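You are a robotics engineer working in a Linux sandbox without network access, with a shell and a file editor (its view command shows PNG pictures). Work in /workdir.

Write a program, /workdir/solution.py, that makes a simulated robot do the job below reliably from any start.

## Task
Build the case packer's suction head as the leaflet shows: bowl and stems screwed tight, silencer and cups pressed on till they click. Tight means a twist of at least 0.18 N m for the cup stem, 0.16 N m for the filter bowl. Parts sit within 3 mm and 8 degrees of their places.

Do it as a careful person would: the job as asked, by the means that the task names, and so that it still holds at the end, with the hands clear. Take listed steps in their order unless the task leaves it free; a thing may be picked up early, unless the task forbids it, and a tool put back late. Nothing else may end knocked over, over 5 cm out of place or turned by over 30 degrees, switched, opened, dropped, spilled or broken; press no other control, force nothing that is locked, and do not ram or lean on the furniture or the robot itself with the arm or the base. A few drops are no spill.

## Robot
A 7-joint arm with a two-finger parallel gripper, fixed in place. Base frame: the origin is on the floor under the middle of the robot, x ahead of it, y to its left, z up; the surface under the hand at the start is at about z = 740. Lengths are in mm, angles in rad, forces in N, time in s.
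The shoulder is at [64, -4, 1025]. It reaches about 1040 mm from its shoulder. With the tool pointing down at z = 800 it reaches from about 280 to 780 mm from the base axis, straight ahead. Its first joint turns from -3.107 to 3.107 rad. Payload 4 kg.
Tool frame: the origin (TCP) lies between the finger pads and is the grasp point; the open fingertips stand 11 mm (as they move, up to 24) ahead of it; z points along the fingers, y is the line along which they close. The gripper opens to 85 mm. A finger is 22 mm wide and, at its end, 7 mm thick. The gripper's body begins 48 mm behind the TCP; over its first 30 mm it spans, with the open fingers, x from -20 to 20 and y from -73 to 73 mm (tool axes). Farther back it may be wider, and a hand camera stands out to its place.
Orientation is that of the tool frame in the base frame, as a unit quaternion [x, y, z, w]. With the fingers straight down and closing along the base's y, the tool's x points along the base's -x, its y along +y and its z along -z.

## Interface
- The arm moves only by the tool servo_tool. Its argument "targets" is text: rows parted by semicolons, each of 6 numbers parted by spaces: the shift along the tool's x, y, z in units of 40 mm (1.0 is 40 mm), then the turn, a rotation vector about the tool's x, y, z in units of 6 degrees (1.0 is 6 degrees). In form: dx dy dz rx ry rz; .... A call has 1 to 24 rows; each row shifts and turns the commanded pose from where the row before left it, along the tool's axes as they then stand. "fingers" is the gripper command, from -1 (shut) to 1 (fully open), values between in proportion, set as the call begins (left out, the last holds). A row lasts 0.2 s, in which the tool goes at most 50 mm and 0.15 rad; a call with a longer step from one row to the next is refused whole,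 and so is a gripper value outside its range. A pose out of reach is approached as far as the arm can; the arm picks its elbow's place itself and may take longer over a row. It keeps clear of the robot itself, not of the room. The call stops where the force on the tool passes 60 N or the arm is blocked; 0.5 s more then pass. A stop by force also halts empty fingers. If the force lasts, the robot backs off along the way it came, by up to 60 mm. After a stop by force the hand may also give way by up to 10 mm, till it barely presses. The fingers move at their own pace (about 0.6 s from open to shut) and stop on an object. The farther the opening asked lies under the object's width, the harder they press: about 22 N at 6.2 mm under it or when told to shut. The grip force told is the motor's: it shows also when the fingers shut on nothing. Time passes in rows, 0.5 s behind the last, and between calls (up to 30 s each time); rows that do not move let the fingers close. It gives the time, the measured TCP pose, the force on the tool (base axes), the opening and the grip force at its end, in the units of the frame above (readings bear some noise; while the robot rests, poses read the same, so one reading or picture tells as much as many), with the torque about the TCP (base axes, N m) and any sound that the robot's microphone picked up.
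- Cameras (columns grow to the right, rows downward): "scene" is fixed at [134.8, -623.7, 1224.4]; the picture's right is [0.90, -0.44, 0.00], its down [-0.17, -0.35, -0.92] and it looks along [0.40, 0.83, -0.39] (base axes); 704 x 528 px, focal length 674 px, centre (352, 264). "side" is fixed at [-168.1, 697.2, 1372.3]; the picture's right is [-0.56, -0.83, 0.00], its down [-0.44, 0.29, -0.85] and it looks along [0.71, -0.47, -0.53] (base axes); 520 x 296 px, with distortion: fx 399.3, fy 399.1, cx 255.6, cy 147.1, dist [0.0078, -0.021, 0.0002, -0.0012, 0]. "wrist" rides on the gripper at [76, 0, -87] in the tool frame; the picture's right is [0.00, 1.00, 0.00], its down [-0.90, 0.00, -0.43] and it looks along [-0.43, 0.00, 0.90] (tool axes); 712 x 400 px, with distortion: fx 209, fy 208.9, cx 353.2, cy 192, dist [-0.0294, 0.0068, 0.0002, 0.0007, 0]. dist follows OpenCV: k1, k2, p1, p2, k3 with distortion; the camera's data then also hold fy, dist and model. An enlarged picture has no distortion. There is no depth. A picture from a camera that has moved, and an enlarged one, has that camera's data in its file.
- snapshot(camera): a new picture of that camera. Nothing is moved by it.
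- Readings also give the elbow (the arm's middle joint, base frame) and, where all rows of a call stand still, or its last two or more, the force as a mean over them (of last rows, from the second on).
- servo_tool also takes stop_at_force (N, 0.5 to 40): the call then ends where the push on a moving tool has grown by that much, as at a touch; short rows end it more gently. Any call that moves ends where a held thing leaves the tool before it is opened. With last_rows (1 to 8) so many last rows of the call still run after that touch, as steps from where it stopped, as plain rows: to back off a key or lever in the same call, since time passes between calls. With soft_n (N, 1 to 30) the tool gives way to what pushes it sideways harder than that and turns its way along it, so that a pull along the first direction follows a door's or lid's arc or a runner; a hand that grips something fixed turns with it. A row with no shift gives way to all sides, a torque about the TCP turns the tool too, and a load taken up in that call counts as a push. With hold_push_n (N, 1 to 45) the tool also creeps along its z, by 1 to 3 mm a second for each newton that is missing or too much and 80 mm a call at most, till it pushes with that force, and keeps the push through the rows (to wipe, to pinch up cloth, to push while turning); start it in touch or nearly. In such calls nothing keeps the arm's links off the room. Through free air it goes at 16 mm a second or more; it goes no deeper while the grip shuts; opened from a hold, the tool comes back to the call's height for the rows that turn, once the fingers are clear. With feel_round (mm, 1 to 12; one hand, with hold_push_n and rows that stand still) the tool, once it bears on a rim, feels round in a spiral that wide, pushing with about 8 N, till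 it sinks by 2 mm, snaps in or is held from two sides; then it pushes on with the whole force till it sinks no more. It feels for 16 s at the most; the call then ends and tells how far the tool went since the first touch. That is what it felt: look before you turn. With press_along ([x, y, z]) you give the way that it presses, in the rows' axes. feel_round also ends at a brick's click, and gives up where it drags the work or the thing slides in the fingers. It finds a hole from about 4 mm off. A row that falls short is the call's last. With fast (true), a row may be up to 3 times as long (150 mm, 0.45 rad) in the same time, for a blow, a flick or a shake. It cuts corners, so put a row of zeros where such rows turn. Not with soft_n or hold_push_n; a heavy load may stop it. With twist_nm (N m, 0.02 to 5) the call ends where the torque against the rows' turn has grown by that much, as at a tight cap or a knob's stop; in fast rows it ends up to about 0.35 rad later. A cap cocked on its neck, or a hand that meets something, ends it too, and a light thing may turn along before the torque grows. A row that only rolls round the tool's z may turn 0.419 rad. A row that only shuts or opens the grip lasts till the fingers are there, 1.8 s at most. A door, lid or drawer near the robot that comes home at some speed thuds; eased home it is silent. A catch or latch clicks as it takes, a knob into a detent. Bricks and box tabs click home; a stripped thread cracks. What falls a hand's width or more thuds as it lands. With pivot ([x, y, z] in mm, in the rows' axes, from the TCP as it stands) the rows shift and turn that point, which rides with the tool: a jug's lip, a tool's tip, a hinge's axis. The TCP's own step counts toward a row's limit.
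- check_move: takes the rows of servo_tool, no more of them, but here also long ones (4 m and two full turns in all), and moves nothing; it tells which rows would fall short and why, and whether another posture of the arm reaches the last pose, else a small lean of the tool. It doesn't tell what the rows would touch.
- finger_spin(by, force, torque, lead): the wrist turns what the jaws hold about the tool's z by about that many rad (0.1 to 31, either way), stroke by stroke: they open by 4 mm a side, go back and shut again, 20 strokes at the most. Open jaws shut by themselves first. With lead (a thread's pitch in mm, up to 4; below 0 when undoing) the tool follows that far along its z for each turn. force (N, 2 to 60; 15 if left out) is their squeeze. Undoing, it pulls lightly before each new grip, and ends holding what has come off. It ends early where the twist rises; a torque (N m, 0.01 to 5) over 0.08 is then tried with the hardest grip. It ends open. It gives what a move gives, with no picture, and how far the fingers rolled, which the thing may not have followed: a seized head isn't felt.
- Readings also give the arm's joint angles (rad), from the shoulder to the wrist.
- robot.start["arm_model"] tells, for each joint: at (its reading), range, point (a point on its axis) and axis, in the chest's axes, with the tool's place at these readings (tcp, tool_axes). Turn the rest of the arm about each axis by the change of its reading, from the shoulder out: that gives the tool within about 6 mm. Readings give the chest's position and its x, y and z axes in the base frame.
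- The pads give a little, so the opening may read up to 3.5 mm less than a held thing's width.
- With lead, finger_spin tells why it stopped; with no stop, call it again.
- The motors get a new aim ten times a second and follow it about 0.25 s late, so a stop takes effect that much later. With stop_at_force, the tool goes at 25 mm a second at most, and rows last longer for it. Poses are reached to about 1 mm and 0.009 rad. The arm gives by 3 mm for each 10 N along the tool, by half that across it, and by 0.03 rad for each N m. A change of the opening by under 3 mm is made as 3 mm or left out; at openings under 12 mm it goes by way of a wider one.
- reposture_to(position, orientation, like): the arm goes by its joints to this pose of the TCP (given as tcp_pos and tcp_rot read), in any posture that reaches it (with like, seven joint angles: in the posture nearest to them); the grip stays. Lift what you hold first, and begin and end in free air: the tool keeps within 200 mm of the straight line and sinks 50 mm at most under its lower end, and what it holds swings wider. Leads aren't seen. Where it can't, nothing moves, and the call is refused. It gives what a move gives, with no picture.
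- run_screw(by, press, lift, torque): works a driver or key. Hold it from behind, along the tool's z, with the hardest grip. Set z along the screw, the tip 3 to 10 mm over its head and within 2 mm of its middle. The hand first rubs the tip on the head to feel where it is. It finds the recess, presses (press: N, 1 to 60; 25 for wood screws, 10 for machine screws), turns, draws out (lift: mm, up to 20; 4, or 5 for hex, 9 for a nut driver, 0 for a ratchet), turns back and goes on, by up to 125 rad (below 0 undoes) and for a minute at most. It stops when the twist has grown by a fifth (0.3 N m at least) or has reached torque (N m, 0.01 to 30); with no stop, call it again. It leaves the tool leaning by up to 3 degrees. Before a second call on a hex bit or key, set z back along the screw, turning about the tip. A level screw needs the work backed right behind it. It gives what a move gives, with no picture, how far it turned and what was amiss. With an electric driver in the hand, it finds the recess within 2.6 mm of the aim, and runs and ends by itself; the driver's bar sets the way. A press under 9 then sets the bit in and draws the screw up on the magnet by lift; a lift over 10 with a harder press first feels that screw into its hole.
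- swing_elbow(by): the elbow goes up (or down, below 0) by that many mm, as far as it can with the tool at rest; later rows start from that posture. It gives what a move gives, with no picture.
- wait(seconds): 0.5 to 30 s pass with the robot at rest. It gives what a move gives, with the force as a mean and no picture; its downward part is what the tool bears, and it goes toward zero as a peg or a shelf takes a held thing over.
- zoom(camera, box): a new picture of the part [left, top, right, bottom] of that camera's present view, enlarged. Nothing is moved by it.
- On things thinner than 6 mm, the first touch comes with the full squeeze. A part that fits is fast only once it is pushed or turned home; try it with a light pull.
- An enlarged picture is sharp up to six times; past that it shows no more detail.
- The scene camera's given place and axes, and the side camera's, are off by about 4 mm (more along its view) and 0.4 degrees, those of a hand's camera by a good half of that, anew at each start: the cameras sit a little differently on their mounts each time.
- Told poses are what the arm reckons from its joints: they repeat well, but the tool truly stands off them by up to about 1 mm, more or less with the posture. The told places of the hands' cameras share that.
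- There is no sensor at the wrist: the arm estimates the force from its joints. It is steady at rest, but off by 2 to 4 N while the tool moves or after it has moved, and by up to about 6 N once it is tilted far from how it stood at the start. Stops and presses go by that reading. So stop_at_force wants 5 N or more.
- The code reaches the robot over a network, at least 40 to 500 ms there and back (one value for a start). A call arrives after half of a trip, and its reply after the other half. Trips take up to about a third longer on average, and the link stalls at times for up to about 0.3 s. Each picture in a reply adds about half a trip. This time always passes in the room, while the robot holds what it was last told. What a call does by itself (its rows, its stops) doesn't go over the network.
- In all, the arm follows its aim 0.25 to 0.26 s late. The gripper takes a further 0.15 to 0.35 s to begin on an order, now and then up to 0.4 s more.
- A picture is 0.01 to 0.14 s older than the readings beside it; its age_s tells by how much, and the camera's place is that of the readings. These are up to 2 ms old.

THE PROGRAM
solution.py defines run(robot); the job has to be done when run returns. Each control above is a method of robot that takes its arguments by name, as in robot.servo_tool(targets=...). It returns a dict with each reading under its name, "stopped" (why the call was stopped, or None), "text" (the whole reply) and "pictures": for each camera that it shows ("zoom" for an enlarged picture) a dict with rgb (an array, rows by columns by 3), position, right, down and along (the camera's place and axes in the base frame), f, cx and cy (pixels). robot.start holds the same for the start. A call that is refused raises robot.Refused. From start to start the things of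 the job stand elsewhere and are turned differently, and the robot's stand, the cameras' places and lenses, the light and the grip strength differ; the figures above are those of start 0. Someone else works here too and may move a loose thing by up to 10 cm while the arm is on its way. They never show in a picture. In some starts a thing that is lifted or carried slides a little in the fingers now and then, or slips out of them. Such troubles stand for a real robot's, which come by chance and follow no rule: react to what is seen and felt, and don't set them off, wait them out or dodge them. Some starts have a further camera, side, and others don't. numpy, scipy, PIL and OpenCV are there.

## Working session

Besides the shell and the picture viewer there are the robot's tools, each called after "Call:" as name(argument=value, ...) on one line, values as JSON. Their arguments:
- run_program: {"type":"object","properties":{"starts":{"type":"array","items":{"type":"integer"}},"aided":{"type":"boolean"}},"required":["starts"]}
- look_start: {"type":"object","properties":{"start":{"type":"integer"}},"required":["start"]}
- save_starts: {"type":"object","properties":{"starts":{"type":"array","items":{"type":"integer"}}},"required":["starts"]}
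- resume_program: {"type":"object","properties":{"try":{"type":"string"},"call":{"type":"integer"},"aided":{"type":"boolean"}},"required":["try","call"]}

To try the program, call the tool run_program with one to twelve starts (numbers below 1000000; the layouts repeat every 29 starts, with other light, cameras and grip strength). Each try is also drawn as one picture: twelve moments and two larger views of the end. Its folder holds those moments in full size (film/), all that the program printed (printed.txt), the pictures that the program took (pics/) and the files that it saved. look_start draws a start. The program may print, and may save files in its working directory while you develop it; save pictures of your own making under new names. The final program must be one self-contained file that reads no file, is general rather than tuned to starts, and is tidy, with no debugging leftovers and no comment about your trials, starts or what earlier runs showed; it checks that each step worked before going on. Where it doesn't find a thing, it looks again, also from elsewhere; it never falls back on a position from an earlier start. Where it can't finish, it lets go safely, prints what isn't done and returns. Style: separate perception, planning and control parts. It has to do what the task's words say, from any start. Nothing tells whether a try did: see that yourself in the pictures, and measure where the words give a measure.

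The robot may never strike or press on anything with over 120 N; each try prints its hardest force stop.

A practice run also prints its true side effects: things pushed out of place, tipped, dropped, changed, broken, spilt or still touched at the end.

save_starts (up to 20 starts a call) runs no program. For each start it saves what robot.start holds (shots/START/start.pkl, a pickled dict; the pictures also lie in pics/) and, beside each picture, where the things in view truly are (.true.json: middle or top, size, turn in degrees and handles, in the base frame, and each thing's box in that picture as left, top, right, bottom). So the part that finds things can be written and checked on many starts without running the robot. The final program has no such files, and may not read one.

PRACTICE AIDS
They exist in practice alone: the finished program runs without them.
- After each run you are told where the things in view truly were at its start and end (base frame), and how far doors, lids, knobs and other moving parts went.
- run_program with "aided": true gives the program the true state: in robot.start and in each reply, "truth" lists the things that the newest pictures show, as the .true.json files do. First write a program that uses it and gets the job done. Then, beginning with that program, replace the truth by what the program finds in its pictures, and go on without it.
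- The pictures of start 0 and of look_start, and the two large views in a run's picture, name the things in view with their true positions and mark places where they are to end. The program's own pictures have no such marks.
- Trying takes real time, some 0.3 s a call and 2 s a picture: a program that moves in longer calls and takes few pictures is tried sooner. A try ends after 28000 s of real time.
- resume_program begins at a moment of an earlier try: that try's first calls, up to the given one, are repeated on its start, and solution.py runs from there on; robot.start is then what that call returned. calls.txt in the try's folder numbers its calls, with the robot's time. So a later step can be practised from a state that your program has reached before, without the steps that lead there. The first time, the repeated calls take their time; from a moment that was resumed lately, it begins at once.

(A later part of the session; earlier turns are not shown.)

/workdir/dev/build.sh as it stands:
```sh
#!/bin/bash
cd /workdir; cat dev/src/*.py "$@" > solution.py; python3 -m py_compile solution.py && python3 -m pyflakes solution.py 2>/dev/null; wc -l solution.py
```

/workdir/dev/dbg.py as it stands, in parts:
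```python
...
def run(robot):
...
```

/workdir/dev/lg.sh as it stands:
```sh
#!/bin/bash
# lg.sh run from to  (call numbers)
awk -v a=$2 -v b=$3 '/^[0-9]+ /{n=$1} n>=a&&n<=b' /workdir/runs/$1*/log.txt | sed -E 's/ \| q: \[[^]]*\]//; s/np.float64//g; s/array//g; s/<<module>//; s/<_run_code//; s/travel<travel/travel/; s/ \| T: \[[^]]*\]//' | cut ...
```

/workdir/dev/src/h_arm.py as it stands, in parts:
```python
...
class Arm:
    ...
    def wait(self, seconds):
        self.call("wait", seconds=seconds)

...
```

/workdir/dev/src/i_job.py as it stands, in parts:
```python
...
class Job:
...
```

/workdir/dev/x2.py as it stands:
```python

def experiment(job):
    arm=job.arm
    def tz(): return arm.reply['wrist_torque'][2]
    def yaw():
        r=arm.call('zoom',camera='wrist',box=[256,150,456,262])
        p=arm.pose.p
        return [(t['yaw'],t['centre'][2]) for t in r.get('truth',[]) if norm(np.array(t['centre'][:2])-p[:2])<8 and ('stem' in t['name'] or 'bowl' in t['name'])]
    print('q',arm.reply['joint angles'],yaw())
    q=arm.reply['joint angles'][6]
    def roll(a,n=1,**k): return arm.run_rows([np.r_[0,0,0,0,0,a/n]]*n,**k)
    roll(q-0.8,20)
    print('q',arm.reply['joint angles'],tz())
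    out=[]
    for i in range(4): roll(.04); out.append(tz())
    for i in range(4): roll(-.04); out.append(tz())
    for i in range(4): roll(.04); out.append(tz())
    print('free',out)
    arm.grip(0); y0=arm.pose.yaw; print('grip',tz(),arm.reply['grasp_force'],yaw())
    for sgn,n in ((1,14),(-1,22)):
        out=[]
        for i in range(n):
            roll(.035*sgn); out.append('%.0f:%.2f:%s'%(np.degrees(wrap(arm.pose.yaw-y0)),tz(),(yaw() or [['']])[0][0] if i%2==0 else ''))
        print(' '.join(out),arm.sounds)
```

```bash
cd /workdir; cat dev/src/g_plan.py
```

```text
# ======================================================================================
# Planning
# ======================================================================================


@dataclass(frozen=True)
class Handling:
    """How a kind of part is gripped."""
    width: float        # the opening that the fingers read on it
    height: float       # where on the standing part the pads bear
    overlap: float      # how far the fingertips reach past that place
    lying_height: float  # the same on the lying part
    squeeze: float = 0.0  # the opening to ask for


HANDLING = {
    ELEMENT: Handling(23.4, 29.0, 9.0, 20.0),
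    BOWL: Handling(45.2, 25.0, 11.0, 24.0),
    SILENCER: Handling(18.0, 25.0, 9.0, 20.0),
    RING: Handling(23.5, 6.0, 4.5, 4.0),
    STEM: Handling(25.6, 14.0, 8.5, 15.0),
    STRAINER: Handling(12.0, 15.5, 5.0, 10.0),
    CUP: Handling(38.0, 33.0, 9.0, 27.0, squeeze=36.0),
}
TIP_CLEARANCE = 1.5
MOVE = 4.0      # the cost of setting a part down and taking it anew
LEAN_RANGE = np.radians([-62, 42])
MAX_ROLL = 1.75


@lru_cache(maxsize=None)
def hand_points(opening):
    return np.vstack([box.surface(6.0 if box.half[0] < 12 else 10.0) for box in finger_boxes(opening)]
                     + [box.surface(17.0) for box in BODY_BOXES])


def wrist_of(pose):
    return pose.p - WRIST_TO_TCP * pose.R[:, 2] - SHOULDER


def easy_yaw(point):
    """The yaw that leaves the last joint in the middle of its range: the camera on the far side."""
    return np.pi + np.arctan2(point[1] - SHOULDER[1], point[0] - SHOULDER[0])


def roll_of(pose):
    return wrap(pose.yaw - easy_yaw(SHOULDER + wrist_of(pose)))


def joints_for(pose):
    """The joint angles with the elbow straight up, or None out of the arm's range."""
    wrist = wrist_of(pose)
    cosine = (wrist @ wrist - UPPER_ARM ** 2 - FOREARM ** 2) / (2 * UPPER_ARM * FOREARM)
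    if abs(cosine) > 1:
        return None
    base, elbow = np.arctan2(wrist[1], wrist[0]), np.arccos(cosine)
    shoulder = (np.arctan2(norm(wrist[:2]), wrist[2])
                - np.arctan2(FOREARM * np.sin(elbow), UPPER_ARM + FOREARM * cosine))
    hand = (rot_z(base) @ rot_y(shoulder + elbow)).T @ pose.R @ rot_z(np.pi)
    swivel, bend = -np.arctan2(hand[1, 2], hand[0, 2]), np.arccos(np.clip(hand[2, 2], -1, 1))
    roll = -np.arctan2(hand[2, 1], -hand[2, 0])
    if abs(swivel) > np.pi / 2:
        swivel, bend, roll = wrap(swivel + np.pi), -bend, wrap(roll + np.pi)
    return np.array([base, shoulder, 0.0, elbow, swivel, bend, roll])


def reachable(pose):
    joints = joints_for(pose)
    return (WRIST_RANGE[0] < norm(wrist_of(pose)) < WRIST_RANGE[1] and abs(roll_of(pose)) < MAX_ROLL
            and abs(joints[5]) < WRIST_BEND_LIMIT and abs(joints[6]) < 2.6)


def strain(pose):
    """A cost that grows as the arm nears being stretched or folded."""
    distance = norm(wrist_of(pose))
    return float(ramp(distance, WRIST_RANGE[1] - 35, WRIST_RANGE[1]) + ramp(-distance, -WRIST_RANGE[0] - 25, -WRIST_RANGE[0]))


class Room:
    """What the robot knows of the table and the things on it."""

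    def __init__(self, plate, furniture, table):
        self.plate, self.furniture, self.table = plate, furniture, table
        self.loose, self.mounted = [], []

    @property
    def fixed(self):
        return self.plate.boxes + self.plate.fittings + self.furniture + self.mounted

    def on_table(self, point, margin):
        return cv2.pointPolygonTest(self.table, (float(point[0]), float(point[1])), True) > margin

    def level_under(self, part):
        return PLATE_Z if part.bottom > PLATE_Z - 10 else TABLE_Z

    def gap(self, points, without=(), enough=25.0):
        """The least distance from the points to anything but the table, at most `enough`."""
        points = points[np.argsort(points[:, 2])]
        low, high = points.min(0), points.max(0)
        for thing in self.fixed + self.loose:
            extent = (np.abs(thing.R) @ thing.half if isinstance(thing, Box)
                      else np.abs(thing.axis) * thing.kind.length / 2 + thing.kind.radius)
            reach = extent + max(enough, 0.0)
            if (thing.middle + reach > low).all() and (thing.middle - reach < high).all() and thing not in without:
                near = points[:np.searchsorted(points[:, 2], thing.middle[2] + reach[2]) + 1]
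                enough = min(enough, thing.distance(near).min())
        return enough

    def hand_gap(self, pose, opening, held=None, without=(), enough=25.0):
        """The room left round the hand and what it holds (given in the tool's frame)."""
        points = hand_points(round(opening))
        behind_pads = points[points[:, 2] < fingertip(opening) - 30]
        enough = min(enough, pose.p[2] + (behind_pads @ pose.R[2]).min() - TABLE_Z)
        if held is not None:
            points = np.vstack([points, held.circles(held.kind.profile, 12).reshape(-1, 3)])
        return self.gap(pose.p + points @ pose.R.T, without, enough)


@dataclass
class Pick:
    """A way to take a part. `lean` is what the tool's tilt must be to set it down as wanted."""
    part: Part
    yaw: float
    tilt: float
    lean: float
    endwise: bool = False
    slack: float = 16.0

    @property
    def width(self):
        return self.part.kind.length if self.endwise else HANDLING[self.part.kind].width

    @property
    def opening(self):
        return min((self.part.kind.length if self.endwise else 2 * self.part.kind.radius) + self.slack, WIDE_OPEN)

    @property
    def ready_to_mount(self):
        return self.part.upright and self.tilt == 0.0

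    @cached_property
    def grasp(self):
        """The pose at which the pads cover the place to hold while their low corner stays clear."""
        part, how = self.part, HANDLING[self.part.kind]
        sin, cos = abs(np.sin(self.tilt)), np.cos(self.tilt)
        if part.lies:
            height, overlap = part.kind.length / 2 if self.endwise else how.lying_height, 7.0
        else:
            height, overlap = how.height if part.upright else part.kind.length / 2, how.overlap
        spare = part.at(height)[2] - part.bottom - TIP_CLEARANCE
        share = min(1.0, spare / (overlap * cos + PAD_HALF * sin))
        overlap, inset = share * overlap, share * PAD_HALF
        if part.lies and self.lean != self.tilt:
            height = max(height, overlap * sin + (2 * PAD_HALF - inset) * cos + 2.0)
        x, _, z = Pose(STILL, self.yaw, self.tilt).R.T
        return Pose(part.at(height) - (fingertip(self.width) - overlap) * z
                    + np.sign(self.tilt) * (inset - PAD_HALF) * x, self.yaw, self.tilt)

    @cached_property
    def standoff(self):
        """The pose from which the camera sees the whole part beyond the fingertips."""
        grasp = self.grasp
        held = self.part.into(grasp)
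        nearest = held.circles(held.kind.profile, 12)[..., 2].min()
        return grasp.backed(fingertip(self.opening) - nearest + 16.0)


def pick_options(part):
    """All ways to take the part, each with a cost for the moves that it leaves to be done."""
    tilts = np.radians([0, 12, -12, 24, -24, 32, -36, 40, -45, -54, -61])
    options = []
    if part.lies:
        for way in [part] + ([replace(part, axis=-part.axis)] if part.kind.reversible else []):
            for sign, yaw in ((1, way.yaw), (-1, way.yaw + np.pi)):
                for tilt in tilts:
                    lean = tilt + sign * (np.pi / 2 - np.arcsin(way.axis[2]))
                    options.append((MOVE + abs(tilt) + abs(lean) ** 2 - 1.2, Pick(way, yaw, tilt, lean)))
                    for skew in (0.0, 0.35, -0.35):
                        cost = 2 * MOVE + abs(tilt) + 5 * abs(skew)
                        options.append((cost, Pick(way, yaw + skew, tilt, tilt)))
                        if part.kind is not CUP:
                            options.append((cost + 1, Pick(way, yaw + np.pi / 2 + skew, tilt, tilt, endwise=True)))
    else:
        for yaw in easy_yaw(part.middle) + np.radians(np.arange(-105, 106, 15)):
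            for tilt in tilts:
                if part.upright:
                    options.append((0.0 if tilt == 0 else MOVE + abs(tilt), Pick(part, yaw, tilt, tilt)))
                else:
                    lean = tilt - np.sign(tilt) * (np.pi / 2 + lying_rise(part.kind))
                    options.append((3 * MOVE + abs(tilt), Pick(part, yaw, tilt, tilt)))
                    options += [(2 * MOVE, Pick(part, yaw, tilt, lean))] if tilt else []
    return [(cost, pick) for cost, pick in options if LEAN_RANGE[0] < pick.lean < LEAN_RANGE[1]]


def lying_rise(kind):
    return np.arcsin(Part.lying(kind, (0.0, 0.0), 0.0, 0.0).axis[2])


def cheapest(options, price):
    """The option with the least sum of its own cost and its price, which is never below zero."""
    best, best_total = None, np.inf
    for cost, option in sorted(options, key=lambda entry: entry[0]):
        if cost >= best_total:
            break
        total = cost + price(option)
        if total < best_total:
            best, best_total = option, total
    return best, best_total


def crowding(gap, ample, least):
    """The price of passing things this closely."""
    return np.inf if gap < least else 7.0 * (max(ample - gap, 0.0) / ample) ** 2


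def plan_pick(room, part, shunned=(), dearest=np.inf):
    """The best way to take the part, and its cost; shunned are poses that the arm failed to reach."""
    def price(pick):
        grasp, standoff = pick.grasp, pick.standoff
        gap = 9.0
        for pose, opening in ((grasp, pick.opening), (standoff, pick.opening), (grasp.backed(15.0), pick.opening),
                              (grasp.shifted(25 * UP), pick.width)):
            gap = room.hand_gap(pose, opening, without=[part] + support, enough=gap)
            if gap < 0.5:
                break
        return crowding(gap, 9.0, 0.5)

    support = [room.plate.slab] if room.level_under(part) == PLATE_Z else []
    options = []
    for cost, pick in pick_options(part):
        if cost < dearest and reachable(pick.grasp) and reachable(pick.standoff) and not is_among(pick.grasp, shunned):
            cost += 0.3 * abs(roll_of(pick.grasp)) + strain(pick.grasp)
            options += [(cost, pick), (cost + 0.8, replace(pick, slack=8.0))]
    return cheapest(options, price)


def is_among(pose, others):
    return any(abs(wrap(pose.yaw - other.yaw)) < 0.2 and abs(pose.tilt - other.tilt) < 0.1
               and norm((pose.p - other.p)[:2]) < 70 for other in others)


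def plan_set_down(room, held, width, lean, start, shunned=()):
    """The pose that rests the held part on a free spot where it is easy to take again."""
    def price(pose):
        gap = 20.0
        for step, opening in ((pose, width + 14), (pose.shifted(35 * UP), width), (pose.backed(50.0), width + 14)):
            gap = room.hand_gap(step, opening, enough=gap)
        resting = held.out_of(pose)
        if gap < 4.0 or resting.upright:
            return crowding(gap, 20.0, 4.0)
        moves_left = 1 if resting.lies else 2
        return crowding(gap, 20.0, 4.0) + plan_pick(room, resting, shunned, (moves_left + 0.9) * MOVE)[1] - moves_left * MOVE

    options = []
    for radius in np.arange(380.0, 700.0, 35.0):
        for azimuth in np.radians(np.arange(-54, 55, 4.5)):
            spot = radius * heading(azimuth) + (TABLE_Z + 15) * UP
            free = room.gap(np.array([spot, spot + 25 * UP]), enough=110.0)
            if free < 45 or not room.on_table(spot, 90):
                continue
            for roll in (0.0, 0.55, -0.55, 1.1, -1.1, 1.6, -1.6):
                pose = Pose(spot, easy_yaw(spot) + roll, lean)
                resting = held.out_of(pose)
                pose = pose.shifted(np.r_[(spot - resting.middle)[:2], TABLE_Z - resting.bottom])
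                if all(map(reachable, (pose, pose.shifted(60 * UP), pose.backed(50.0)))) and not is_among(pose, shunned):
                    way = norm(spot - start.p) + norm(spot[:2] - room.plate.xy)
                    options.append((way / 400 + (110 - free) / 25 + 0.6 * abs(roll) + 2 * strain(pose), pose))
    return cheapest(options, price)[0]


def plan_mount(room, seated, held, opening, without):
    """The pose, straight from above, that puts the held part where it is to sit."""
    def price(pose):
        return crowding(room.hand_gap(pose, opening, without=without + [room.plate.slab], enough=10.0), 10.0, -3.0)

    options = []
    for roll in np.radians(np.arange(-90, 91, 15)):
        pose = Pose(seated.foot, easy_yaw(seated.foot) + roll)
        pose = pose.shifted(seated.foot - held.out_of(pose).foot)
        if reachable(pose) and reachable(pose.shifted(60 * UP)):
            options.append((0.5 * abs(roll), pose))
    return cheapest(options, price)[0]


def sweep(start, goal):
    """Poses a row apart that swing the wrist round the arm's base from start to goal."""
    def polar(pose):
        wrist = wrist_of(pose)
        return np.array([norm(wrist[:2]), np.arctan2(wrist[1], wrist[0]), pose.p[2], roll_of(pose), pose.tilt])

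    def pose_at(share):
        radius, azimuth, z, roll, tilt = first + share * (last - first)
        pose = Pose(SHOULDER + radius * heading(azimuth), np.pi + azimuth + roll, tilt)
        return pose.shifted(WRIST_TO_TCP * pose.R[:, 2]).at_height(z)

    first, last = polar(start), polar(goal)
    rough = [pose_at(share) for share in np.linspace(0, 1, 9)]
    count = 8 * max(max(norm(b.p - a.p) / 45, np.hypot(b.yaw - a.yaw, b.tilt - a.tilt) / 0.135)
                    for a, b in zip(rough, rough[1:]))
    return [pose_at(share) for share in np.linspace(0, 1, int(count) + 2)[1:]]


def plan_route(room, start, goal, opening, held=None):
    """Up, across and down to the goal, no higher than it takes to pass over everything."""
    best_gap, best = -np.inf, None
    lowest = max(start.p[2], goal.p[2])
    for z in [lowest] + [z for z in np.arange(800.0, 1020.0, 30.0) if z > lowest + 10]:
        ends = [pose if pose.p[2] > 960 and z == lowest else within_reach(pose.at_height(z)) for pose in (start, goal)]
        routes = [sweep(*ends)]
        if z > 900:
            middle = routes[0][len(routes[0]) // 2]
            drawn_in = within_reach(middle, 420.0)
            routes.append(sweep(ends[0], drawn_in) + sweep(drawn_in, ends[1]))
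        for across_way in routes:
            gap = 22.0
            if norm((goal.p - start.p)[:2]) > 12 or abs(wrap(goal.yaw - start.yaw)) + abs(goal.tilt - start.tilt) > 0.1:
                for pose in across_way[:-1] or across_way:
                    gap = room.hand_gap(pose, opening, held, enough=gap)
                    if held is not None:
                        gap = min(gap, held.out_of(pose).bottom - TABLE_Z)
                    if gap <= best_gap:
                        break
            if gap > best_gap:
                best_gap, best = gap, [ends[0]] + across_way + [goal]
            if best_gap >= 22.0:
                return best
    return best


def within_reach(pose, limit=WRIST_RANGE[1] + 3):
    """The pose, moved toward or away from the arm's base if the wrist would be out of range."""
    wrist = wrist_of(pose)
    low, high = (np.sqrt(max(distance ** 2 - wrist[2] ** 2, 0.0)) for distance in (WRIST_RANGE[0] - 6, limit))
    radius = norm(wrist[:2])
    return pose.shifted((np.clip(radius, low, high) / radius - 1) * wrist * (1, 1, 0))


def camera_at(position, yaw, tilt=0.0):
    """The tool pose that puts the camera there."""
    pose = Pose(np.asarray(position, float), yaw, tilt)
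    return pose.shifted(-pose.R @ CAMERA_IN_TOOL)


def survey_poses(start, staggered=False):
    """Two arcs of views over the table, beginning on the side where the hand is."""
    side = 1.0 if start.p[1] > 0 else -1.0
    arcs = (((430.0, -8, (62, 31, 0, -31, -62)), (725.0, -27, (-50, -30, -10, 10, 30, 50))) if not staggered else
            ((330.0, -4, (48, 16, -16, -48)), (600.0, -10, (-60, -40, -20, 0, 20, 40, 60)),
             (760.0, -32, (40, 20, 0, -20, -40))))
    spots = [(radius * heading(side * np.radians(azimuth)) + 1090 * UP, np.radians(tilt))
             for radius, tilt, azimuths in arcs for azimuth in azimuths]
    return [within_reach(camera_at(spot, easy_yaw(spot), tilt)) for spot, tilt in spots]


def calibration_poses(plate):
    """Views of the plate from two heights and all round, the camera always over the plate."""
    poses = []
    for roll, height in ((-90, 235), (-45, 160), (0, 235), (45, 160), (90, 235)):
        yaw = easy_yaw(plate.point((0.0, 0.0))) + np.radians(roll)
        behind = -0.45 * PLATE_HALF * heading(yaw - plate.yaw)[:2]
        poses.append(within_reach(camera_at(plate.point(behind, height), yaw)))
    return poses


def plan_looks(room, point):
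    """Poses for wide views of a place from two sides."""
    poses = []
    for roll in (0.55, -0.55):
        options = []
        for height in (270.0, 320.0):
            for tilt in np.radians([-10, -22, -34]):
                for back in (0.0, 70.0, 140.0):
                    yaw = easy_yaw(point) + roll
                    spot = np.array([*point[:2], TABLE_Z + height]) + (back - 30) * heading(yaw)
                    pose = camera_at(spot, yaw, tilt)
                    if reachable(pose):
                        options.append((height / 100 + abs(tilt + back / 300 + 0.15) * 3 + back / 70, pose))
        best = cheapest(options, lambda pose: crowding(room.hand_gap(pose, WIDE_OPEN), 25.0, 15.0))[0]
        poses += [best] if best else []
    return poses


def end_for_end(part):
    """The part at rest in the same place, the other way round."""
    if part.lies:
        return Part.lying(part.kind, part.middle, part.yaw + np.pi, part.bottom)
    return replace(part, axis=-part.axis)


def settled(part):
    """How a part that is let go on the table will rest."""
    if part.lies:
        return Part.lying(part.kind, part.middle, part.yaw, TABLE_Z)
    return Part(part.kind, np.r_[part.middle[:2], TABLE_Z + part.kind.length / 2], UP if part.upright else -UP)


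def centred(held, endwise):
    """The part, in the tool's frame, after the closing pads have centred and squared it."""
    axis = np.array([0.0, np.sign(held.axis[1]), 0.0]) if endwise else unit(held.axis * (1, 0, 1))
    return Part(held.kind, held.middle * (1, 0, 1), axis)


def squared_up(held, lean):
    """The lean nearest to the given one at which the held part would rest as it is let go."""
    pose = Pose(STILL, 0.0, lean)
    now = held.out_of(pose)
    if abs(now.axis[1]) > 0.7:
        return lean
    wanted = settled(now).axis
    return float(np.clip(lean + wrap(np.arctan2(wanted[2], wanted[0]) - np.arctan2(now.axis[2], now.axis[0])),
                         *LEAN_RANGE))


def adapted(room, pick, seen):
    """The pick for the part as a close look shows it, or None if it has to be planned anew."""
    if seen.axis @ pick.part.axis < 0.9:
        return None
    pick = replace(pick, part=seen, yaw=pick.yaw + (wrap(seen.yaw - pick.part.yaw) if seen.lies else 0.0))
    support = [room.plate.slab] if room.level_under(seen) == PLATE_Z else []
    return pick if room.hand_gap(pick.grasp, pick.opening, without=support) >= 0.5 else None
```

```bash
cd /workdir; cat dev/src/h_arm.py dev/src/i_job.py
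```

```text
# ======================================================================================
# Control
# ======================================================================================


class Setback(Exception):
    """A step did not work out, but may be tried again."""


class Lost(Setback):
    """The part left the fingers."""


class OutOfReach(Setback):
    """The arm did not get to a pose."""


class Arm:
    """Moves the arm and the fingers and takes pictures."""

    ROW_SHIFT, ROW_TURN, ROWS_PER_CALL = 48.0, 0.146, 24

    def __init__(self, robot):
        self.robot = robot
        self.reply = robot.start
        self.mount = np.zeros(6)
        self.sounds = []
        self.holding = False
        wide = View(robot.start["pictures"]["wrist"], self.pose, self.opening)
        self.lens, self.picture_size = wide.K, wide.size
        self.camera_axes = self.pose.R.T @ wide.axes

    def call(self, tool, **arguments):
        try:
            reply = getattr(self.robot, tool)(**arguments)
        except self.robot.Refused as refusal:
            raise OutOfReach(str(refusal)) from refusal
        if "tcp_pos" in reply:
            self.reply = reply
        if reply.get("heard"):
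            self.sounds.append(str(reply["heard"]))
        return reply

    @property
    def R(self):
        return Rotation.from_quat(self.reply["tcp_rot"]).as_matrix()

    @property
    def pose(self):
        R = self.R
        yaw = np.arctan2(-R[0, 1], R[1, 1])
        return Pose(np.array(self.reply["tcp_pos"], float), yaw, np.arctan2(R[:, 2] @ heading(yaw), -R[2, 2]))

    @property
    def opening(self):
        return float(self.reply["grip_width"])

    def miss(self, pose):
        """How far the tool is from the pose, in mm and in rad."""
        return norm(pose.p - self.pose.p), Rotation.from_matrix(self.R.T @ pose.R).magnitude()

    def run_rows(self, rows, **options):
        """Runs rows of shifts (mm) and turns (rad); returns why it stopped early, if it did."""
        units = np.repeat([40.0, np.radians(6)], 3)
        for first in range(0, len(rows), self.ROWS_PER_CALL):
            text = "; ".join(" ".join(f"{value:.5f}" for value in row / units)
                             for row in rows[first:first + self.ROWS_PER_CALL])
            stopped = self.call("servo_tool", targets=text, **options)["stopped"]
            if stopped and "left the tool" in stopped and self.holding:
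                self.holding = False
                raise Lost("the part left the fingers")
            if stopped:
                return stopped
        return None

    def follow(self, poses, step=ROW_SHIFT, **options):
        p, R, rows = self.pose.p, self.R, []
        for pose in poses:
            shift, turn = pose.p - p, Rotation.from_matrix(R.T @ pose.R).as_rotvec()
            if norm(shift) > 0.5 or norm(turn) > 0.005 or pose is poses[-1]:
                count = int(max(norm(shift) / step, norm(turn) / self.ROW_TURN)) + 1
                rows += [np.r_[shift @ R @ rot(turn * i / count), turn] / count for i in range(count)]
                p, R = pose.p, pose.R
        return self.run_rows(rows, **options)

    def go(self, pose, tolerance=3.0, step=ROW_SHIFT):
        """Goes straight to the pose and corrects what is left."""
        for _ in range(3):
            distance, angle = self.miss(pose)
            if distance < tolerance and angle < 0.01 + 0.005 * tolerance:
                return
            self.follow([pose], step)
        if self.miss(pose)[0] > tolerance + 2.5 or self.miss(pose)[1] > 0.06:
            raise OutOfReach("the arm did not get to a pose")

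    def travel(self, route, tolerance=3.0, **options):
        stopped = self.follow(route, **options)
        if self.miss(route[-1])[0] > 20 or self.miss(route[-1])[1] > 0.15:
            raise OutOfReach(stopped or "the arm did not get to a pose")
        self.go(route[-1], tolerance)

    def feel_along(self, poses, force=6.0, step=1.6):
        """Creeps through the poses; tells whether it touched something on the way."""
        return self.follow(poses, step, stop_at_force=force) is not None

    def grip(self, opening):
        self.run_rows([np.zeros(6)], fingers=finger_command(opening))

    def release(self, opening):
        self.holding = False
        self.grip(opening)

    def press(self, force, seconds, **options):
        """Pushes along the fingers with that force."""
        self.run_rows([np.zeros(6)] * round(seconds / 0.2), hold_push_n=force, **options)

    def spin(self, by, pitch, torque):
        """Screws in; returns how far the fingers rolled and whether the twist stopped them."""
        self.holding = False
        reply = self.call("finger_spin", by=by, force=20, torque=torque, lead=pitch)
        return reply, "rose to the torque" in reply["text"]

    def untwist(self):
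        """Puts the elbow back up where the wrist's joints have wound toward their limits."""
        pose, joints = self.pose, np.array(self.reply["joint angles"])
        wanted = joints_for(pose)
        if wanted is not None and np.abs(joints - wanted).max() > 0.5:
            self.call("reposture_to", position=pose.p.tolist(), like=np.clip(wanted, -3.0, 3.0).tolist(),
                      orientation=Rotation.from_matrix(pose.R).as_quat().tolist())

    def wait(self, seconds):
        self.call("wait", seconds=seconds)

    def look(self):
        picture = self.call("snapshot", camera="wrist")["pictures"]["wrist"]
        return View(picture, self.pose, self.opening, self.mount)

    def look_at(self, points):
        """An enlarged view that takes in the points."""
        pose = self.pose
        local = ((points - pose.p) @ pose.R - CAMERA_IN_TOOL) @ self.camera_axes
        pixels = local[:, :2] / np.maximum(local[:, 2:], 10.0) * self.lens[0, 0] + self.lens[:2, 2]
        low, high = np.clip(pixels.min(0), 0, self.picture_size), np.clip(pixels.max(0), 0, self.picture_size)
        half = self.picture_size / 2 * np.clip(((high - low + 8) / self.picture_size).max(), 1 / 6, 0.98)
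        centre = np.clip((low + high) / 2, half, self.picture_size - half)
        box = [int(round(value)) for value in (*(centre - half), *(centre + half))]
        picture = self.call("zoom", camera="wrist", box=box)["pictures"]["zoom"]
        return View(picture, self.pose, self.opening, self.mount)


def finger_command(opening):
    return float(np.clip(2 * opening / WIDE_OPEN - 1, -1, 1))


# ======================================================================================
# The job
# ======================================================================================


@dataclass(frozen=True)
class Step:
    """One part to be mounted. Heights are those of its foot over the plate."""
    kind: Kind
    site: tuple
    entry: float        # where it first can meet what takes it
    rest: float         # where it comes to rest by itself
    seat: float         # where it ends
    pitch: float = 0.0  # of its thread
    clicks: bool = False


STEPS = ([Step(ELEMENT, POST, 20.0, 0.0, 0.0),
          Step(BOWL, POST, 8.0, 6.5, 0.5, pitch=2.0),
          Step(SILENCER, NIPPLE, 20.0, 6.0, 5.0, clicks=True)]
         + [Step(RING, stud, 18.0, 0.0, 0.0) for stud in STUDS]
         + [Step(STEM, stud, 18.0, 14.3, 8.0, pitch=1.5) for stud in STUDS]
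         + [Step(STRAINER, stud, 58.0, 49.5, 49.5) for stud in STUDS]
         + [Step(CUP, stud, 58.0, 45.7, 44.5, clicks=True) for stud in STUDS])
TIGHTENING_TORQUE = 0.3
GOOD_MATCH = 0.55


def extent(part, margin):
    """Points that bound the part with a margin."""
    kind = part.kind
    return part.circles([(-margin / 2, kind.radius + margin), (kind.length + margin / 2, kind.radius + margin)],
                        8).reshape(-1, 3)


class Job:
    def __init__(self, robot):
        self.arm = Arm(robot)
        self.room = None
        self.held = None
        self.shunned = []
        self.done = []

    # ---- getting to know the table ---------------------------------------------------

    def survey(self):
        """Finds the plate, the furniture and the parts, and calibrates the camera on the plate."""
        looks, plate = [], None
        for staggered in (False, True):
            for pose in survey_poses(self.arm.pose, staggered):
                self.arm.follow(sweep(self.arm.pose, pose), fingers=1.0)
                view = self.arm.look()
                looks.append((view, Colours(view)))
            plate = find_plate(looks)
            if plate:
                break
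        else:
            raise Setback("the plate was not found")
        ground = free_map(looks, TABLE_Z)
        leaflet = find_leaflet(ground, plate)
        clutter, table = find_clutter(ground, plate.boxes + leaflet)
        self.room = Room(plate, leaflet + clutter, table)
        self.calibrate()
        for view, _ in looks:
            view.remount(self.arm.mount)
        self.update_parts(looks)

    def calibrate(self):
        views = []
        for pose in calibration_poses(self.room.plate):
            self.travel(pose, tolerance=10.0)
            views.append(self.arm.look_at(self.room.plate.slab.corners(14.0)))
        plate, mount, _ = adjust_plate(views, self.room.plate, (), (9, 6, 3, 1.5), self.arm.mount)
        plate = collar_end_first(views, plate)
        plate, mount, match = adjust_plate(views, plate, (STUD, COLLAR, PIN), (1.2, 0.8, 0.6), mount)
        if match < 0.5:
            raise Setback("the plate's edges were not made out")
        self.room.plate, self.arm.mount = plate, mount

    def update_parts(self, looks):
        """Replaces what is known of the loose parts wherever these views show the table."""
        room, per_view = self.room, []
        for view, colours in looks:
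            hidden = colours.hand | view.hidden(room.fixed, 3.5)
            per_view.append((view, hidden, [s for s in detect(view, colours, hidden) if room.on_table(s.part.middle, 10)]))
        found = merge_sightings(per_view)
        kept = [part for part in room.loose
                if not any(shows(view, hidden, part) for view, hidden, _ in per_view)
                and all(norm(part.middle - new.middle) > 20 for new in found)]
        room.loose = found + kept

    def look_from(self, poses):
        looks = []
        for pose in poses:
            self.travel(pose, tolerance=10.0, opening=WIDE_OPEN)
            view = self.arm.look()
            looks.append((view, Colours(view)))
        self.update_parts(looks)

    def look_around(self, point):
        self.look_from(plan_looks(self.room, point))

    def choose(self, kind):
        """The easiest part of that kind and the way to take it; searches the table if there is none."""
        wanted = kind.count - sum(step.kind is kind for step in self.done)
        for staggered in (False, True, None):
            parts = [part for part in self.room.loose if part.kind is kind]
            for candidates in (parts[:wanted], parts[wanted:]):
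                plans = [plan_pick(self.room, part, self.shunned) for part in candidates]
                plans = [(cost + norm(pick.part.middle - self.arm.pose.p) / 1000, pick) for pick, cost in plans if pick]
                if plans:
                    return min(plans, key=lambda plan: plan[0])[1]
            if staggered is not None:
                self.look_from(survey_poses(self.arm.pose, staggered))
        raise Setback(f"no {kind.name} was found within reach")

    # ---- moving parts about ----------------------------------------------------------

    def travel(self, goal, tolerance=3.0, opening=None):
        options = {} if opening is None else {"fingers": finger_command(opening)}
        for last_try in (False, True):
            route = plan_route(self.room, self.arm.pose, goal, max(opening or 0.0, self.arm.opening), self.held)
            try:
                return self.arm.travel(route, tolerance, **options)
            except OutOfReach:
                if last_try:
                    self.shunned.append(goal)
                    raise
                self.arm.go(within_reach(self.arm.pose.at_height(max(self.arm.pose.p[2], 940.0)), 660.0), 15.0)
                self.arm.untwist()

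    def inspect(self, part, span):
        """A close look at a resting part; returns it as seen, or None if it is not there."""
        view = self.arm.look_at(extent(part, span + 4))
        over_it = [self.room.plate.slab] if self.room.level_under(part) == TABLE_Z else []
        hidden = view.hidden(over_it + self.room.mounted, 1.5)
        fit = fit_resting(view, part, span, hidden)
        if not part.kind.reversible:
            other = fit_resting(view, end_for_end(fit.part), 4.0, hidden)
            fit = other if other.match > fit.match + 0.1 else fit
        return fit.part if fit.match > GOOD_MATCH and fit.seen > 0.4 else None

    def fetch(self, kind):
        """Ends with a part of that kind upright in the hand, taken straight from above."""
        for _ in range(6):
            pick = self.choose(kind)
            self.travel(pick.standoff, opening=pick.opening)
            seen = self.inspect(pick.part, 7.0)
            self.room.loose = [part for part in self.room.loose if norm(part.middle - pick.part.middle) > 1]
            if seen is None:
                self.look_around(pick.part.middle)
                continue
            pick = adapted(self.room, pick, seen)
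            if pick is None:
                self.room.loose.insert(0, seen)
                continue
            self.take(pick)
            if pick.ready_to_mount and self.held_well():
                return
            self.set_down(pick.lean)
        raise Setback(f"no {kind.name} could be taken")

    def take(self, pick):
        """Grips the part, lifts it and measures how it sits in the fingers."""
        arm, grasp = self.arm, pick.grasp
        way_in = (grasp.p - arm.pose.p) @ grasp.R[:, 2]
        if arm.feel_along([grasp.backed(way_in - 3), grasp], force=8.0, step=5.0) and arm.miss(grasp)[0] > 2.5:
            arm.go(pick.standoff)
            raise Setback("the fingers met something")
        arm.go(grasp, 1.3)
        arm.grip(HANDLING[pick.part.kind].squeeze)
        held = pick.part.into(arm.pose)
        if not pick.width - 4.5 < arm.opening < pick.width + 3.0:
            arm.release(pick.opening)
            arm.go(pick.standoff)
            raise Setback(f"the fingers did not close on the {pick.part.kind.name}")
        self.held, arm.holding = centred(held, pick.endwise), True
        arm.follow([within_reach(grasp.shifted(35 * UP))])
        self.measure_held(arm.look_at(extent(self.held.out_of(arm.pose), 7.0)))

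    def measure_held(self, view):
        """Updates how the part sits in the fingers."""
        fit = fit_held(view, self.held.out_of(view.pose))
        if fit.match < GOOD_MATCH:
            raise Setback(f"the {self.held.kind.name} was not seen in the fingers")
        self.held = fit.part.into(view.pose)

    def held_well(self):
        return self.held.axis[2] < -np.cos(0.06) and abs(self.held.middle[0]) < 5.0

    def set_down(self, lean):
        """Rests the held part on a free spot of the table and lets go."""
        arm, room = self.arm, self.room
        lean = squared_up(self.held, lean)
        pose = plan_set_down(room, self.held, arm.opening, lean, arm.pose, self.shunned)
        if pose is None:
            raise Setback("there is no free spot on the table")
        self.travel(pose.shifted(22 * UP))
        if not arm.feel_along([pose.shifted(4 * UP)], force=8.0, step=5.0):
            arm.feel_along([pose.shifted(-3 * UP)], step=1.0)
        self.let_go()

    def let_go(self):
        """Opens the fingers on a part that rests and draws them clear of it."""
        arm = self.arm
        part, self.held = self.held.out_of(arm.pose), None
        self.room.loose.insert(0, settled(part))
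        arm.release(max(arm.opening, 2 * part.kind.radius) + 12)
        held = part.into(arm.pose)
        arm.follow([arm.pose.backed(fingertip(arm.opening) - extent(held, 0.0)[:, 2].min() + 12)], 25.0)

    # ---- mounting --------------------------------------------------------------------

    def mount(self, step):
        """Takes a part to its place and makes it fast."""
        self.fetch(step.kind)
        pose = self.align(step)
        self.insert(step, pose)
        if step.pitch:
            self.screw(step)
        elif step.clicks:
            self.click(step)
        self.confirm(step)

    def seated(self, step):
        return Part.standing(step.kind, self.room.plate.point(step.site, step.seat))

    def underneath(self, step):
        """The fittings and mounted parts at the step's site."""
        site = self.room.plate.point(step.site)
        return [part for part in self.room.plate.fittings + self.room.mounted if norm((part.foot - site)[:2]) < 5]

    def align(self, step):
        """Holds the part over its place, measures both and returns the tool's pose for the seated part."""
        arm, room, seated, below = self.arm, self.room, self.seated(step), self.underneath(step)
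        pose = plan_mount(room, seated, self.held, arm.opening + 10, below)
        if pose is None:
            raise Setback("the place is out of reach")
        top = max(part.at(part.kind.length)[2] for part in below)
        self.travel(pose.shifted((top + 2.0 * step.kind.radius + 16 - seated.foot[2]) * UP))
        held = self.held.out_of(arm.pose)
        view = arm.look_at(np.vstack([extent(held, 5.0)] + [extent(part, 14.0) for part in below]))
        self.measure_held(view)
        if not self.held_well():
            raise Setback(f"the {step.kind.name} has slid in the fingers")
        target = seated.foot + site_offset(view, room, below, self.held.out_of(view.pose))
        return pose.shifted(target - self.held.out_of(pose).foot)

    def foot_height(self):
        return self.held.out_of(self.arm.pose).foot[2] - PLATE_Z

    def insert(self, step, pose):
        """Lowers the held part until it rests where it should."""
        arm = self.arm

        def at(height):
            return pose.shifted((height - step.seat) * UP)

        def is_in():
            return self.foot_height() < step.rest + max(1.5, (step.entry - step.rest) * 0.3)

        top = max(part.at(part.kind.length)[2] for part in self.underneath(step)) - PLATE_Z
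        arm.go(at(top + 11))
        arm.follow([at(top + 7), at(top + 3)], 2.1)
        arm.feel_along([at(top + 1.5), at(step.rest - 2.0)])
        if not is_in():
            arm.press(8.0, 1.0, feel_round=3.0)
            if not is_in():
                arm.feel_along([arm.pose.at_height(at(step.rest - 2.0).p[2])])
        if not is_in():
            arm.follow([at(top + 10)], 8.0)
            raise Setback(f"the {step.kind.name} did not go on")

    def screw(self, step):
        """Turns the part until it is down and the twist has risen to the torque."""
        arm = self.arm
        self.held = None
        for _ in range(5):
            reply, tight = arm.spin(31.0, step.pitch, TIGHTENING_TORQUE)
            if tight:
                return
        raise Setback(f"the {step.kind.name} did not come tight")

    def click(self, step):
        """Presses the part on until it clicks."""
        arm = self.arm
        for force in (12.0, 24.0, 34.0):
            arm.press(force, 1.6, soft_n=2.0)
            if "snap" in " ".join(arm.sounds):
                return
        raise Setback(f"the {step.kind.name} did not click")

    def confirm(self, step):
        """Lets go, draws back and looks whether the part sits at its place."""
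        arm, seated = self.arm, self.seated(step)
        self.held = None
        arm.release(2 * step.kind.radius + 9)
        arm.follow([arm.pose.at_height(seated.at(step.kind.length)[2] + 42)], 25.0)
        view = arm.look_at(extent(seated, 8.0))
        fit = fit_standing(view, seated, view.hidden(margin=1.5))
        if fit.match < GOOD_MATCH or norm(fit.part.middle - seated.middle) > 2.5:
            raise Setback(f"the {step.kind.name} is not at its place")
        self.room.mounted.append(seated)

    # ---- the whole job ---------------------------------------------------------------

    def recover(self):
        """After a setback: puts down what is held and looks again where it happened."""
        arm = self.arm
        place = arm.pose.p
        if arm.holding:
            self.set_down(0.0)
        else:
            self.held = None
            arm.wait(1.5)
            self.look_around(place)

    def work_through(self, step):
        for tries_left in range(3, -1, -1):
            self.arm.sounds.clear()
            try:
                return self.mount(step)
            except Setback as setback:
                print(f"{step.kind.name}: {setback}")
                if not tries_left:
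                    raise
            try:
                self.recover()
            except Setback as setback:
                print(f"{step.kind.name}: {setback}")

    def run(self):
        try:
            self.survey()
            for step in STEPS:
                self.work_through(step)
                self.done.append(step)
        except Setback as setback:
            print(f"Stopped: {setback}.")
        self.withdraw()
        undone = [step.kind.name for step in STEPS[len(self.done):]]
        print("Not mounted: " + ", ".join(undone) + "." if undone else "The suction head is built.")

    def withdraw(self):
        try:
            if self.arm.holding:
                self.set_down(0.0)
            self.arm.follow([within_reach(self.arm.pose.at_height(1000.0), 600.0)])
        except Setback as setback:
            print(f"While withdrawing: {setback}.")


def run(robot):
    Job(robot).run()
```

Call:
resume_program(try="runs/016_start3", call=190, aided=true)

```text
start 3: the program crashed; ended at 519 s after 0 calls; force stops 0; side effects: none; picture: runs/017_start3/film.png
truly, at the start (base frame, mm): spacer ring middle [560.0, 184.0, 744.0], turned 118.0 degrees; dust strainer middle [696.0, -231.0, 749.0], turned 4.0 degrees; spacer ring middle [407.0, -47.0, 744.0], turned -175.0 degrees; dust strainer middle [507.0, -512.0, 749.0], turned -95.0 degrees; spacer ring middle [726.0, 228.0, 744.0], turned -32.0 degrees; dust strainer middle [687.0, -63.0, 749.0], turned -37.0 degrees; spacer ring middle [620.0, 9.0, 744.0], turned 120.0 degrees; dust strainer middle [738.0, -261.0, 749.0], turned -4.0 degrees; filter element middle [791.0, 80.0, 758.0], turned 81.0 degrees; cup stem middle [732.0, -78.0, 752.0], turned 2.0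 degrees; suction cup middle [499.0, -270.0, 759.0], turned -22.0 degrees; cup stem middle [576.0, 85.0, 752.0], turned 150.0 degrees; suction cup middle [570.0, -412.0, 759.0], turned -32.0 degrees; cup stem middle [476.0, 148.0, 752.0], turned -54.0 degrees; suction cup middle [429.0, -354.0, 759.0], turned 156.0 degrees; cup stem middle [389.0, 91.0, 752.0], turned -83.0 degrees
truly, at the end (base frame, mm): spacer ring middle [553.0, -288.0, 792.0], turned 143.0 degrees; dust strainer middle [696.0, -231.0, 749.0], turned 4.0 degrees; spacer ring middle [637.0, -111.0, 792.0], turned -120.0 degrees; dust strainer middle [507.0, -512.0, 749.0], turned -95.0 degrees; spacer ring middle [639.0, -288.0, 792.0], turned -90.0 degrees; dust strainer middle [687.0, -63.0, 749.0], turned -37.0 degrees; spacer ring middle [553.0, -112.0, 792.0], turned 75.0 degrees; dust strainer middle [738.0, -261.0, 749.0], turned -4.0 degrees; filter element middle [595.0, -172.0, 806.0], turned 55.0 degrees; cup stem middle [732.0, -78.0, 752.0], turned 2.0 degrees; suction cup middle [499.0, -270.0, 759.0], turned -22.0 degrees; cup stem middle [552.0, -112.0, 821.0], turned 70.0 degrees; suction cup middle [570.0, -412.0, 759.0], turned -32.0 degrees; cup stem middle [476.0, 148.0, 752.0], turned -54.0 degrees; suction cup middle [429.0, -354.0, 759.0], turned 156.0 degrees; cup stem middle [389.0, 91.0, 752.0], turned -83.0 degrees
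Traceback (most recent call last):
  File "solution.py", line 1906, in run
    job=Job(robot)
  File "solution.py", line 1538, in __init__
    self.arm = Arm(robot)
               ~~~^^^^^^^
  File "solution.py", line 1375, in __init__
    wide = View(robot.start["pictures"]["wrist"], self.pose, self.opening)
                ~~~~~~~~~~~~~~~~~~~~~~~^^^^^^^^^
KeyError: 'wrist'
```

```bash
cd /workdir; python3 - <<'E'
s=open('dev/dbg.py').read()
s=s.replace("def run(robot):\n    job=Job(robot)","def run(robot):\n    if 'wrist' not in robot.start.get('pictures',{}) or robot.start.get('clock',1)>0:\n        r=robot.wait(seconds=1.0); r['pictures']=robot.snapshot(camera='wrist')['pictures']; robot.start=r\n    job=Job(robot)")
open('dev/dbg.py','w').write(s)
E
dev/build.sh dev/dbg.py dev/x2.py; dev/lg.sh 016_start3 183 195 260
```

```text
1938 solution.py
183 zoom take<fetch pic 53 
   fit cup stem 2 at [579.97  44.75 800.8 ] d_tool [-0.12  0.76  0.  ] turn 0.0 match 0.97 seen 0.79
   fit cup stem 4 at [580.6   44.8  801.64] d_tool [ 0.64  0.   -0.84] turn 0.5 match 1.00 seen 0.77
184 servo travel<align {'n': 7} 397.6 | [550.0, -112.6, 877.6] | F: [0.4, -1.2, -2.3] | w: 26.0 | g: 40.0
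185 zoom align pic 54 
   fit cup stem 2 at [ 550.5  -113.05  873.9 ] d_tool [ 0.47 -0.44 -0.  ] turn 0.0 match 0.93 seen 0.77
   fit cup stem 4 at [ 551.14 -113.18  874.77] d_tool [ 0.66 -0.02 -0.86] turn 0.6 match 0.94 seen 0.76
   adjust_plate (([ 597.29, -201.01]), (90.83), '', (1.0)) (0.2s)
   site_offset [1.56 0.12 0.  ] (0.2s)
186 servo go<insert {'n': 1} 399.4 | [552.8, -112.7, 845.6] | F: [-1.3, 0.1, 1.0] | w: 26.0 | g: 39.5
187 servo insert {'n': 4} 400.8 | [552.1, -113.7, 837.4] | F: [-1.3, 0.5, -1.8] | w: 26.0 | g: 39.9
188 servo insert {'stop_at_force': 6.0, 'n': 6} 402.8 | [552.3, -112.6, 830.6] | F: [-0.3, -1.4, -1.3] | w: 26.0 | g: 39.9 | stopped in row 6: the force on the tool changed by as much as was asked; the commanded pose now lies on the row's line, as far along as
   insert foot 13.9 (4.3s)
189 finge spin<screw {'by': 31.0, 'force': 20, 'torque': 0.3, 'lead': 1.5} 465.9 | [552.5, -113.0, 828.0] | F: [-1.9, -0.9, -1.6] | w: 38.9 | g: 0.1 | fingers rolled: 16.057 | strokes: 6
190 finge spin<screw {'by': 31.0, 'force': 20, 'torque': 0.3, 'lead': 1.5} 519.1 | [552.6, -113.1, 826.8] | F: [-1.8, 0.4, -0.4] | w: 38.9 | g: 0.2 | fingers rolled: 8.744 | strokes: 5 | stopped: the twist at the wrist rose to the torque asked for
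191 servo grip<release<confirm {'fingers': -0.18, 'n': 1} 520.4 | [552.6, -113.0, 826.8] | F: [-1.8, 0.3, -0.3] | w: 34.7 | g: 0.1
192 servo confirm {'n': 3} 521.6 | [552.8, -112.7, 887.9] | F: [-0.3, -0.7, -1.6] | w: 34.7 | g: 0.1
193 zoom confirm pic 55 
   fit cup stem 3 at [ 553.56 -112.36  820.48] d_tool [-2.47  0.43  0.55] turn 0.0 match 0.95 seen 1.00
## call 193 cup stem: the cup stem is not at its place
194 wait wait<recover {'seconds': 1.5} 524.0 | [552.3, -113.1, 887.9] | F: [-0.5, -0.7, -0.4] | w: 34.7 | g: 0.2
195 servo travel<look_from<look_around {'fingers': 1.0, 'n': 24} 529.5 | [525.2, -122.1, 911.4] | F: [-1.9, -1.2, -0.5] | w: 84.8 | g: 0.1
```

Call:
resume_program(try="runs/016_start3", call=190, aided=true)

```text
start 3: the program ran to its end; ended at 571 s after 72 calls; force stops 0; side effects: pick stem1 is still touched; picture: runs/018_start3/film.png
truly, at the start (base frame, mm): spacer ring middle [560.0, 184.0, 744.0], turned 118.0 degrees; dust strainer middle [696.0, -231.0, 749.0], turned 4.0 degrees; spacer ring middle [407.0, -47.0, 744.0], turned -175.0 degrees; dust strainer middle [507.0, -512.0, 749.0], turned -95.0 degrees; spacer ring middle [726.0, 228.0, 744.0], turned -32.0 degrees; dust strainer middle [687.0, -63.0, 749.0], turned -37.0 degrees; spacer ring middle [620.0, 9.0, 744.0], turned 120.0 degrees; dust strainer middle [738.0, -261.0, 749.0], turned -4.0 degrees; filter element middle [791.0, 80.0, 758.0], turned 81.0 degrees; cup stem middle [732.0, -78.0, 752.0], turned 2.0 degrees; suction cup middle [499.0, -270.0, 759.0], turned -22.0 degrees; cup stem middle [576.0, 85.0, 752.0], turned 150.0 degrees; suction cup middle [570.0, -412.0, 759.0], turned -32.0 degrees; cup stem middle [476.0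, 148.0, 752.0], turned -54.0 degrees; suction cup middle [429.0, -354.0, 759.0], turned 156.0 degrees; cup stem middle [389.0, 91.0, 752.0], turned -83.0 degrees
truly, at the end (base frame, mm): spacer ring middle [553.0, -288.0, 792.0], turned 143.0 degrees; dust strainer middle [696.0, -231.0, 749.0], turned 4.0 degrees; spacer ring middle [637.0, -111.0, 792.0], turned -120.0 degrees; dust strainer middle [507.0, -512.0, 749.0], turned -95.0 degrees; spacer ring middle [639.0, -288.0, 792.0], turned -90.0 degrees; dust strainer middle [687.0, -63.0, 749.0], turned -37.0 degrees; spacer ring middle [553.0, -112.0, 792.0], turned 76.0 degrees; dust strainer middle [738.0, -261.0, 749.0], turned -4.0 degrees; filter element middle [595.0, -172.0, 806.0], turned 55.0 degrees; cup stem middle [732.0, -78.0, 752.0], turned 2.0 degrees; suction cup middle [499.0, -270.0, 759.0], turned -22.0 degrees; cup stem middle [552.0, -112.0, 821.0], turned 82.0 degrees; suction cup middle [570.0, -412.0, 759.0], turned -32.0 degrees; cup stem middle [476.0, 148.0, 752.0], turned -54.0 degrees; suction cup middle [429.0, -354.0, 759.0], turned 156.0 degrees; cup stem middle [389.0, 91.0, 752.0], turned -83.0 degrees
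[1] q [0.175, 0.777, 0.681, 1.625, -0.588, 0.949, -2.007] [(70.0, 821.0)]
[2] q [-0.272, 0.702, -0.063, 1.604, 0.042, 0.833, 0.281] 0.05
[14] free [0.12, 0.03, 0.13, 0.07, 0.06, 0.08, 0.1, 0.14, 0.1, 0.12, 0.16, 0.0]
[16] grip 0.02 39.5 [(70.0, 821.0)]
[37] -2:0.34:68.0 -4:0.60: -5:0.66:66.0 -8:0.52: -9:0.46:66.0 -12:0.55: -14:0.49:65.0 -16:0.36: -18:0.43:65.0 -20:0.36: -22:0.38:64.0 -24:0.26: -26:0.29:64.0 -28:0.20: []
[70] -27:-0.23:64.0 -25:-0.19: -23:-0.23:65.0 -21:-0.45: -19:-0.27:65.0 -17:-0.24: -15:-0.03:66.0 -13:-0.09: -11:-0.02:66.0 -9:0.05: -6:0.10:66.0 -4:0.11: -3:-0.06:66.0 -1:-0.22: 1:-0.37:67.0 3:-0.40: 5:-0.29:71.0 7:-0.19: 10:-0.15:75.0 11:0.02: 13:0.12:79.0 16:0.04: []
real 112 s, cpu 2 s
```

Call:
resume_program(try="runs/016_start3", call=71, aided=true)

```text
start 3: the program ran to its end; ended at 262 s after 72 calls; force stops 0; side effects: pick bowl is still touched; picture: runs/019_start3/film.png
truly, at the start (base frame, mm): spacer ring middle [560.0, 184.0, 744.0], turned 118.0 degrees; dust strainer middle [696.0, -231.0, 749.0], turned 4.0 degrees; spacer ring middle [407.0, -47.0, 744.0], turned -175.0 degrees; dust strainer middle [507.0, -512.0, 749.0], turned -95.0 degrees; spacer ring middle [726.0, 228.0, 744.0], turned -32.0 degrees; dust strainer middle [687.0, -63.0, 749.0], turned -37.0 degrees; spacer ring middle [620.0, 9.0, 744.0], turned 120.0 degrees; dust strainer middle [738.0, -261.0, 749.0], turned -4.0 degrees; filter element middle [791.0, 80.0, 758.0], turned 81.0 degrees; cup stem middle [732.0, -78.0, 752.0], turned 2.0 degrees; suction cup middle [499.0, -270.0, 759.0], turned -22.0 degrees; cup stem middle [576.0, 85.0, 752.0], turned 150.0 degrees; suction cup middle [570.0, -412.0, 759.0],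 turned -32.0 degrees; cup stem middle [476.0, 148.0, 752.0], turned -54.0 degrees; suction cup middle [429.0, -354.0, 759.0], turned 156.0 degrees; cup stem middle [389.0, 91.0, 752.0], turned -83.0 degrees
truly, at the end (base frame, mm): spacer ring middle [560.0, 184.0, 744.0], turned 118.0 degrees; dust strainer middle [696.0, -231.0, 749.0], turned 4.0 degrees; spacer ring middle [407.0, -47.0, 744.0], turned -175.0 degrees; dust strainer middle [507.0, -512.0, 749.0], turned -95.0 degrees; spacer ring middle [726.0, 228.0, 744.0], turned -32.0 degrees; dust strainer middle [687.0, -63.0, 749.0], turned -37.0 degrees; spacer ring middle [620.0, 9.0, 744.0], turned 120.0 degrees; dust strainer middle [738.0, -261.0, 749.0], turned -4.0 degrees; filter element middle [595.0, -172.0, 806.0], turned 55.0 degrees; cup stem middle [732.0, -78.0, 752.0], turned 2.0 degrees; suction cup middle [499.0, -270.0, 759.0], turned -22.0 degrees; cup stem middle [576.0, 85.0, 752.0], turned 150.0 degrees; suction cup middle [570.0, -412.0, 759.0], turned -32.0 degrees; cup stem middle [476.0, 148.0, 752.0], turned -54.0 degrees; suction cup middle [429.0, -354.0, 759.0], turned 156.0 degrees; cup stem middle [389.0, 91.0, 752.0], turned -83.0 degrees
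[1] q [0.007, 0.86, 0.599, 1.386, -0.51, 1.051, -1.831] []
[2] q [-0.353, 0.812, -0.07, 1.361, 0.066, 0.974, 0.389] 0.05
[14] free [0.1, 0.06, 0.08, -0.01, 0.15, 0.15, -0.06, -0.02, 0.03, 0.2, 0.03, -0.13]
[16] grip -0.38 40.2 []
[37] -1:0.40: -3:0.93: -5:0.70: -7:0.76: -9:0.55: -11:0.48: -13:0.57: -15:0.59: -17:0.40: -18:0.82: -20:1.04: -21:1.42: -24:1.00: -26:1.15: []
[70] -26:0.15: -25:-0.23: -23:-0.17: -21:-0.26: -19:-0.18: -16:-0.15: -15:-0.20: -12:-0.15: -10:-0.12: -9:-0.09: -6:-0.10: -4:-0.10: -2:0.14: -0:0.03: 2:0.09: 4:0.11: 6:0.11: 8:0.05: 10:0.01: 12:-0.19: 14:0.02: 16:0.03: []
real 200 s, cpu 2 s
```

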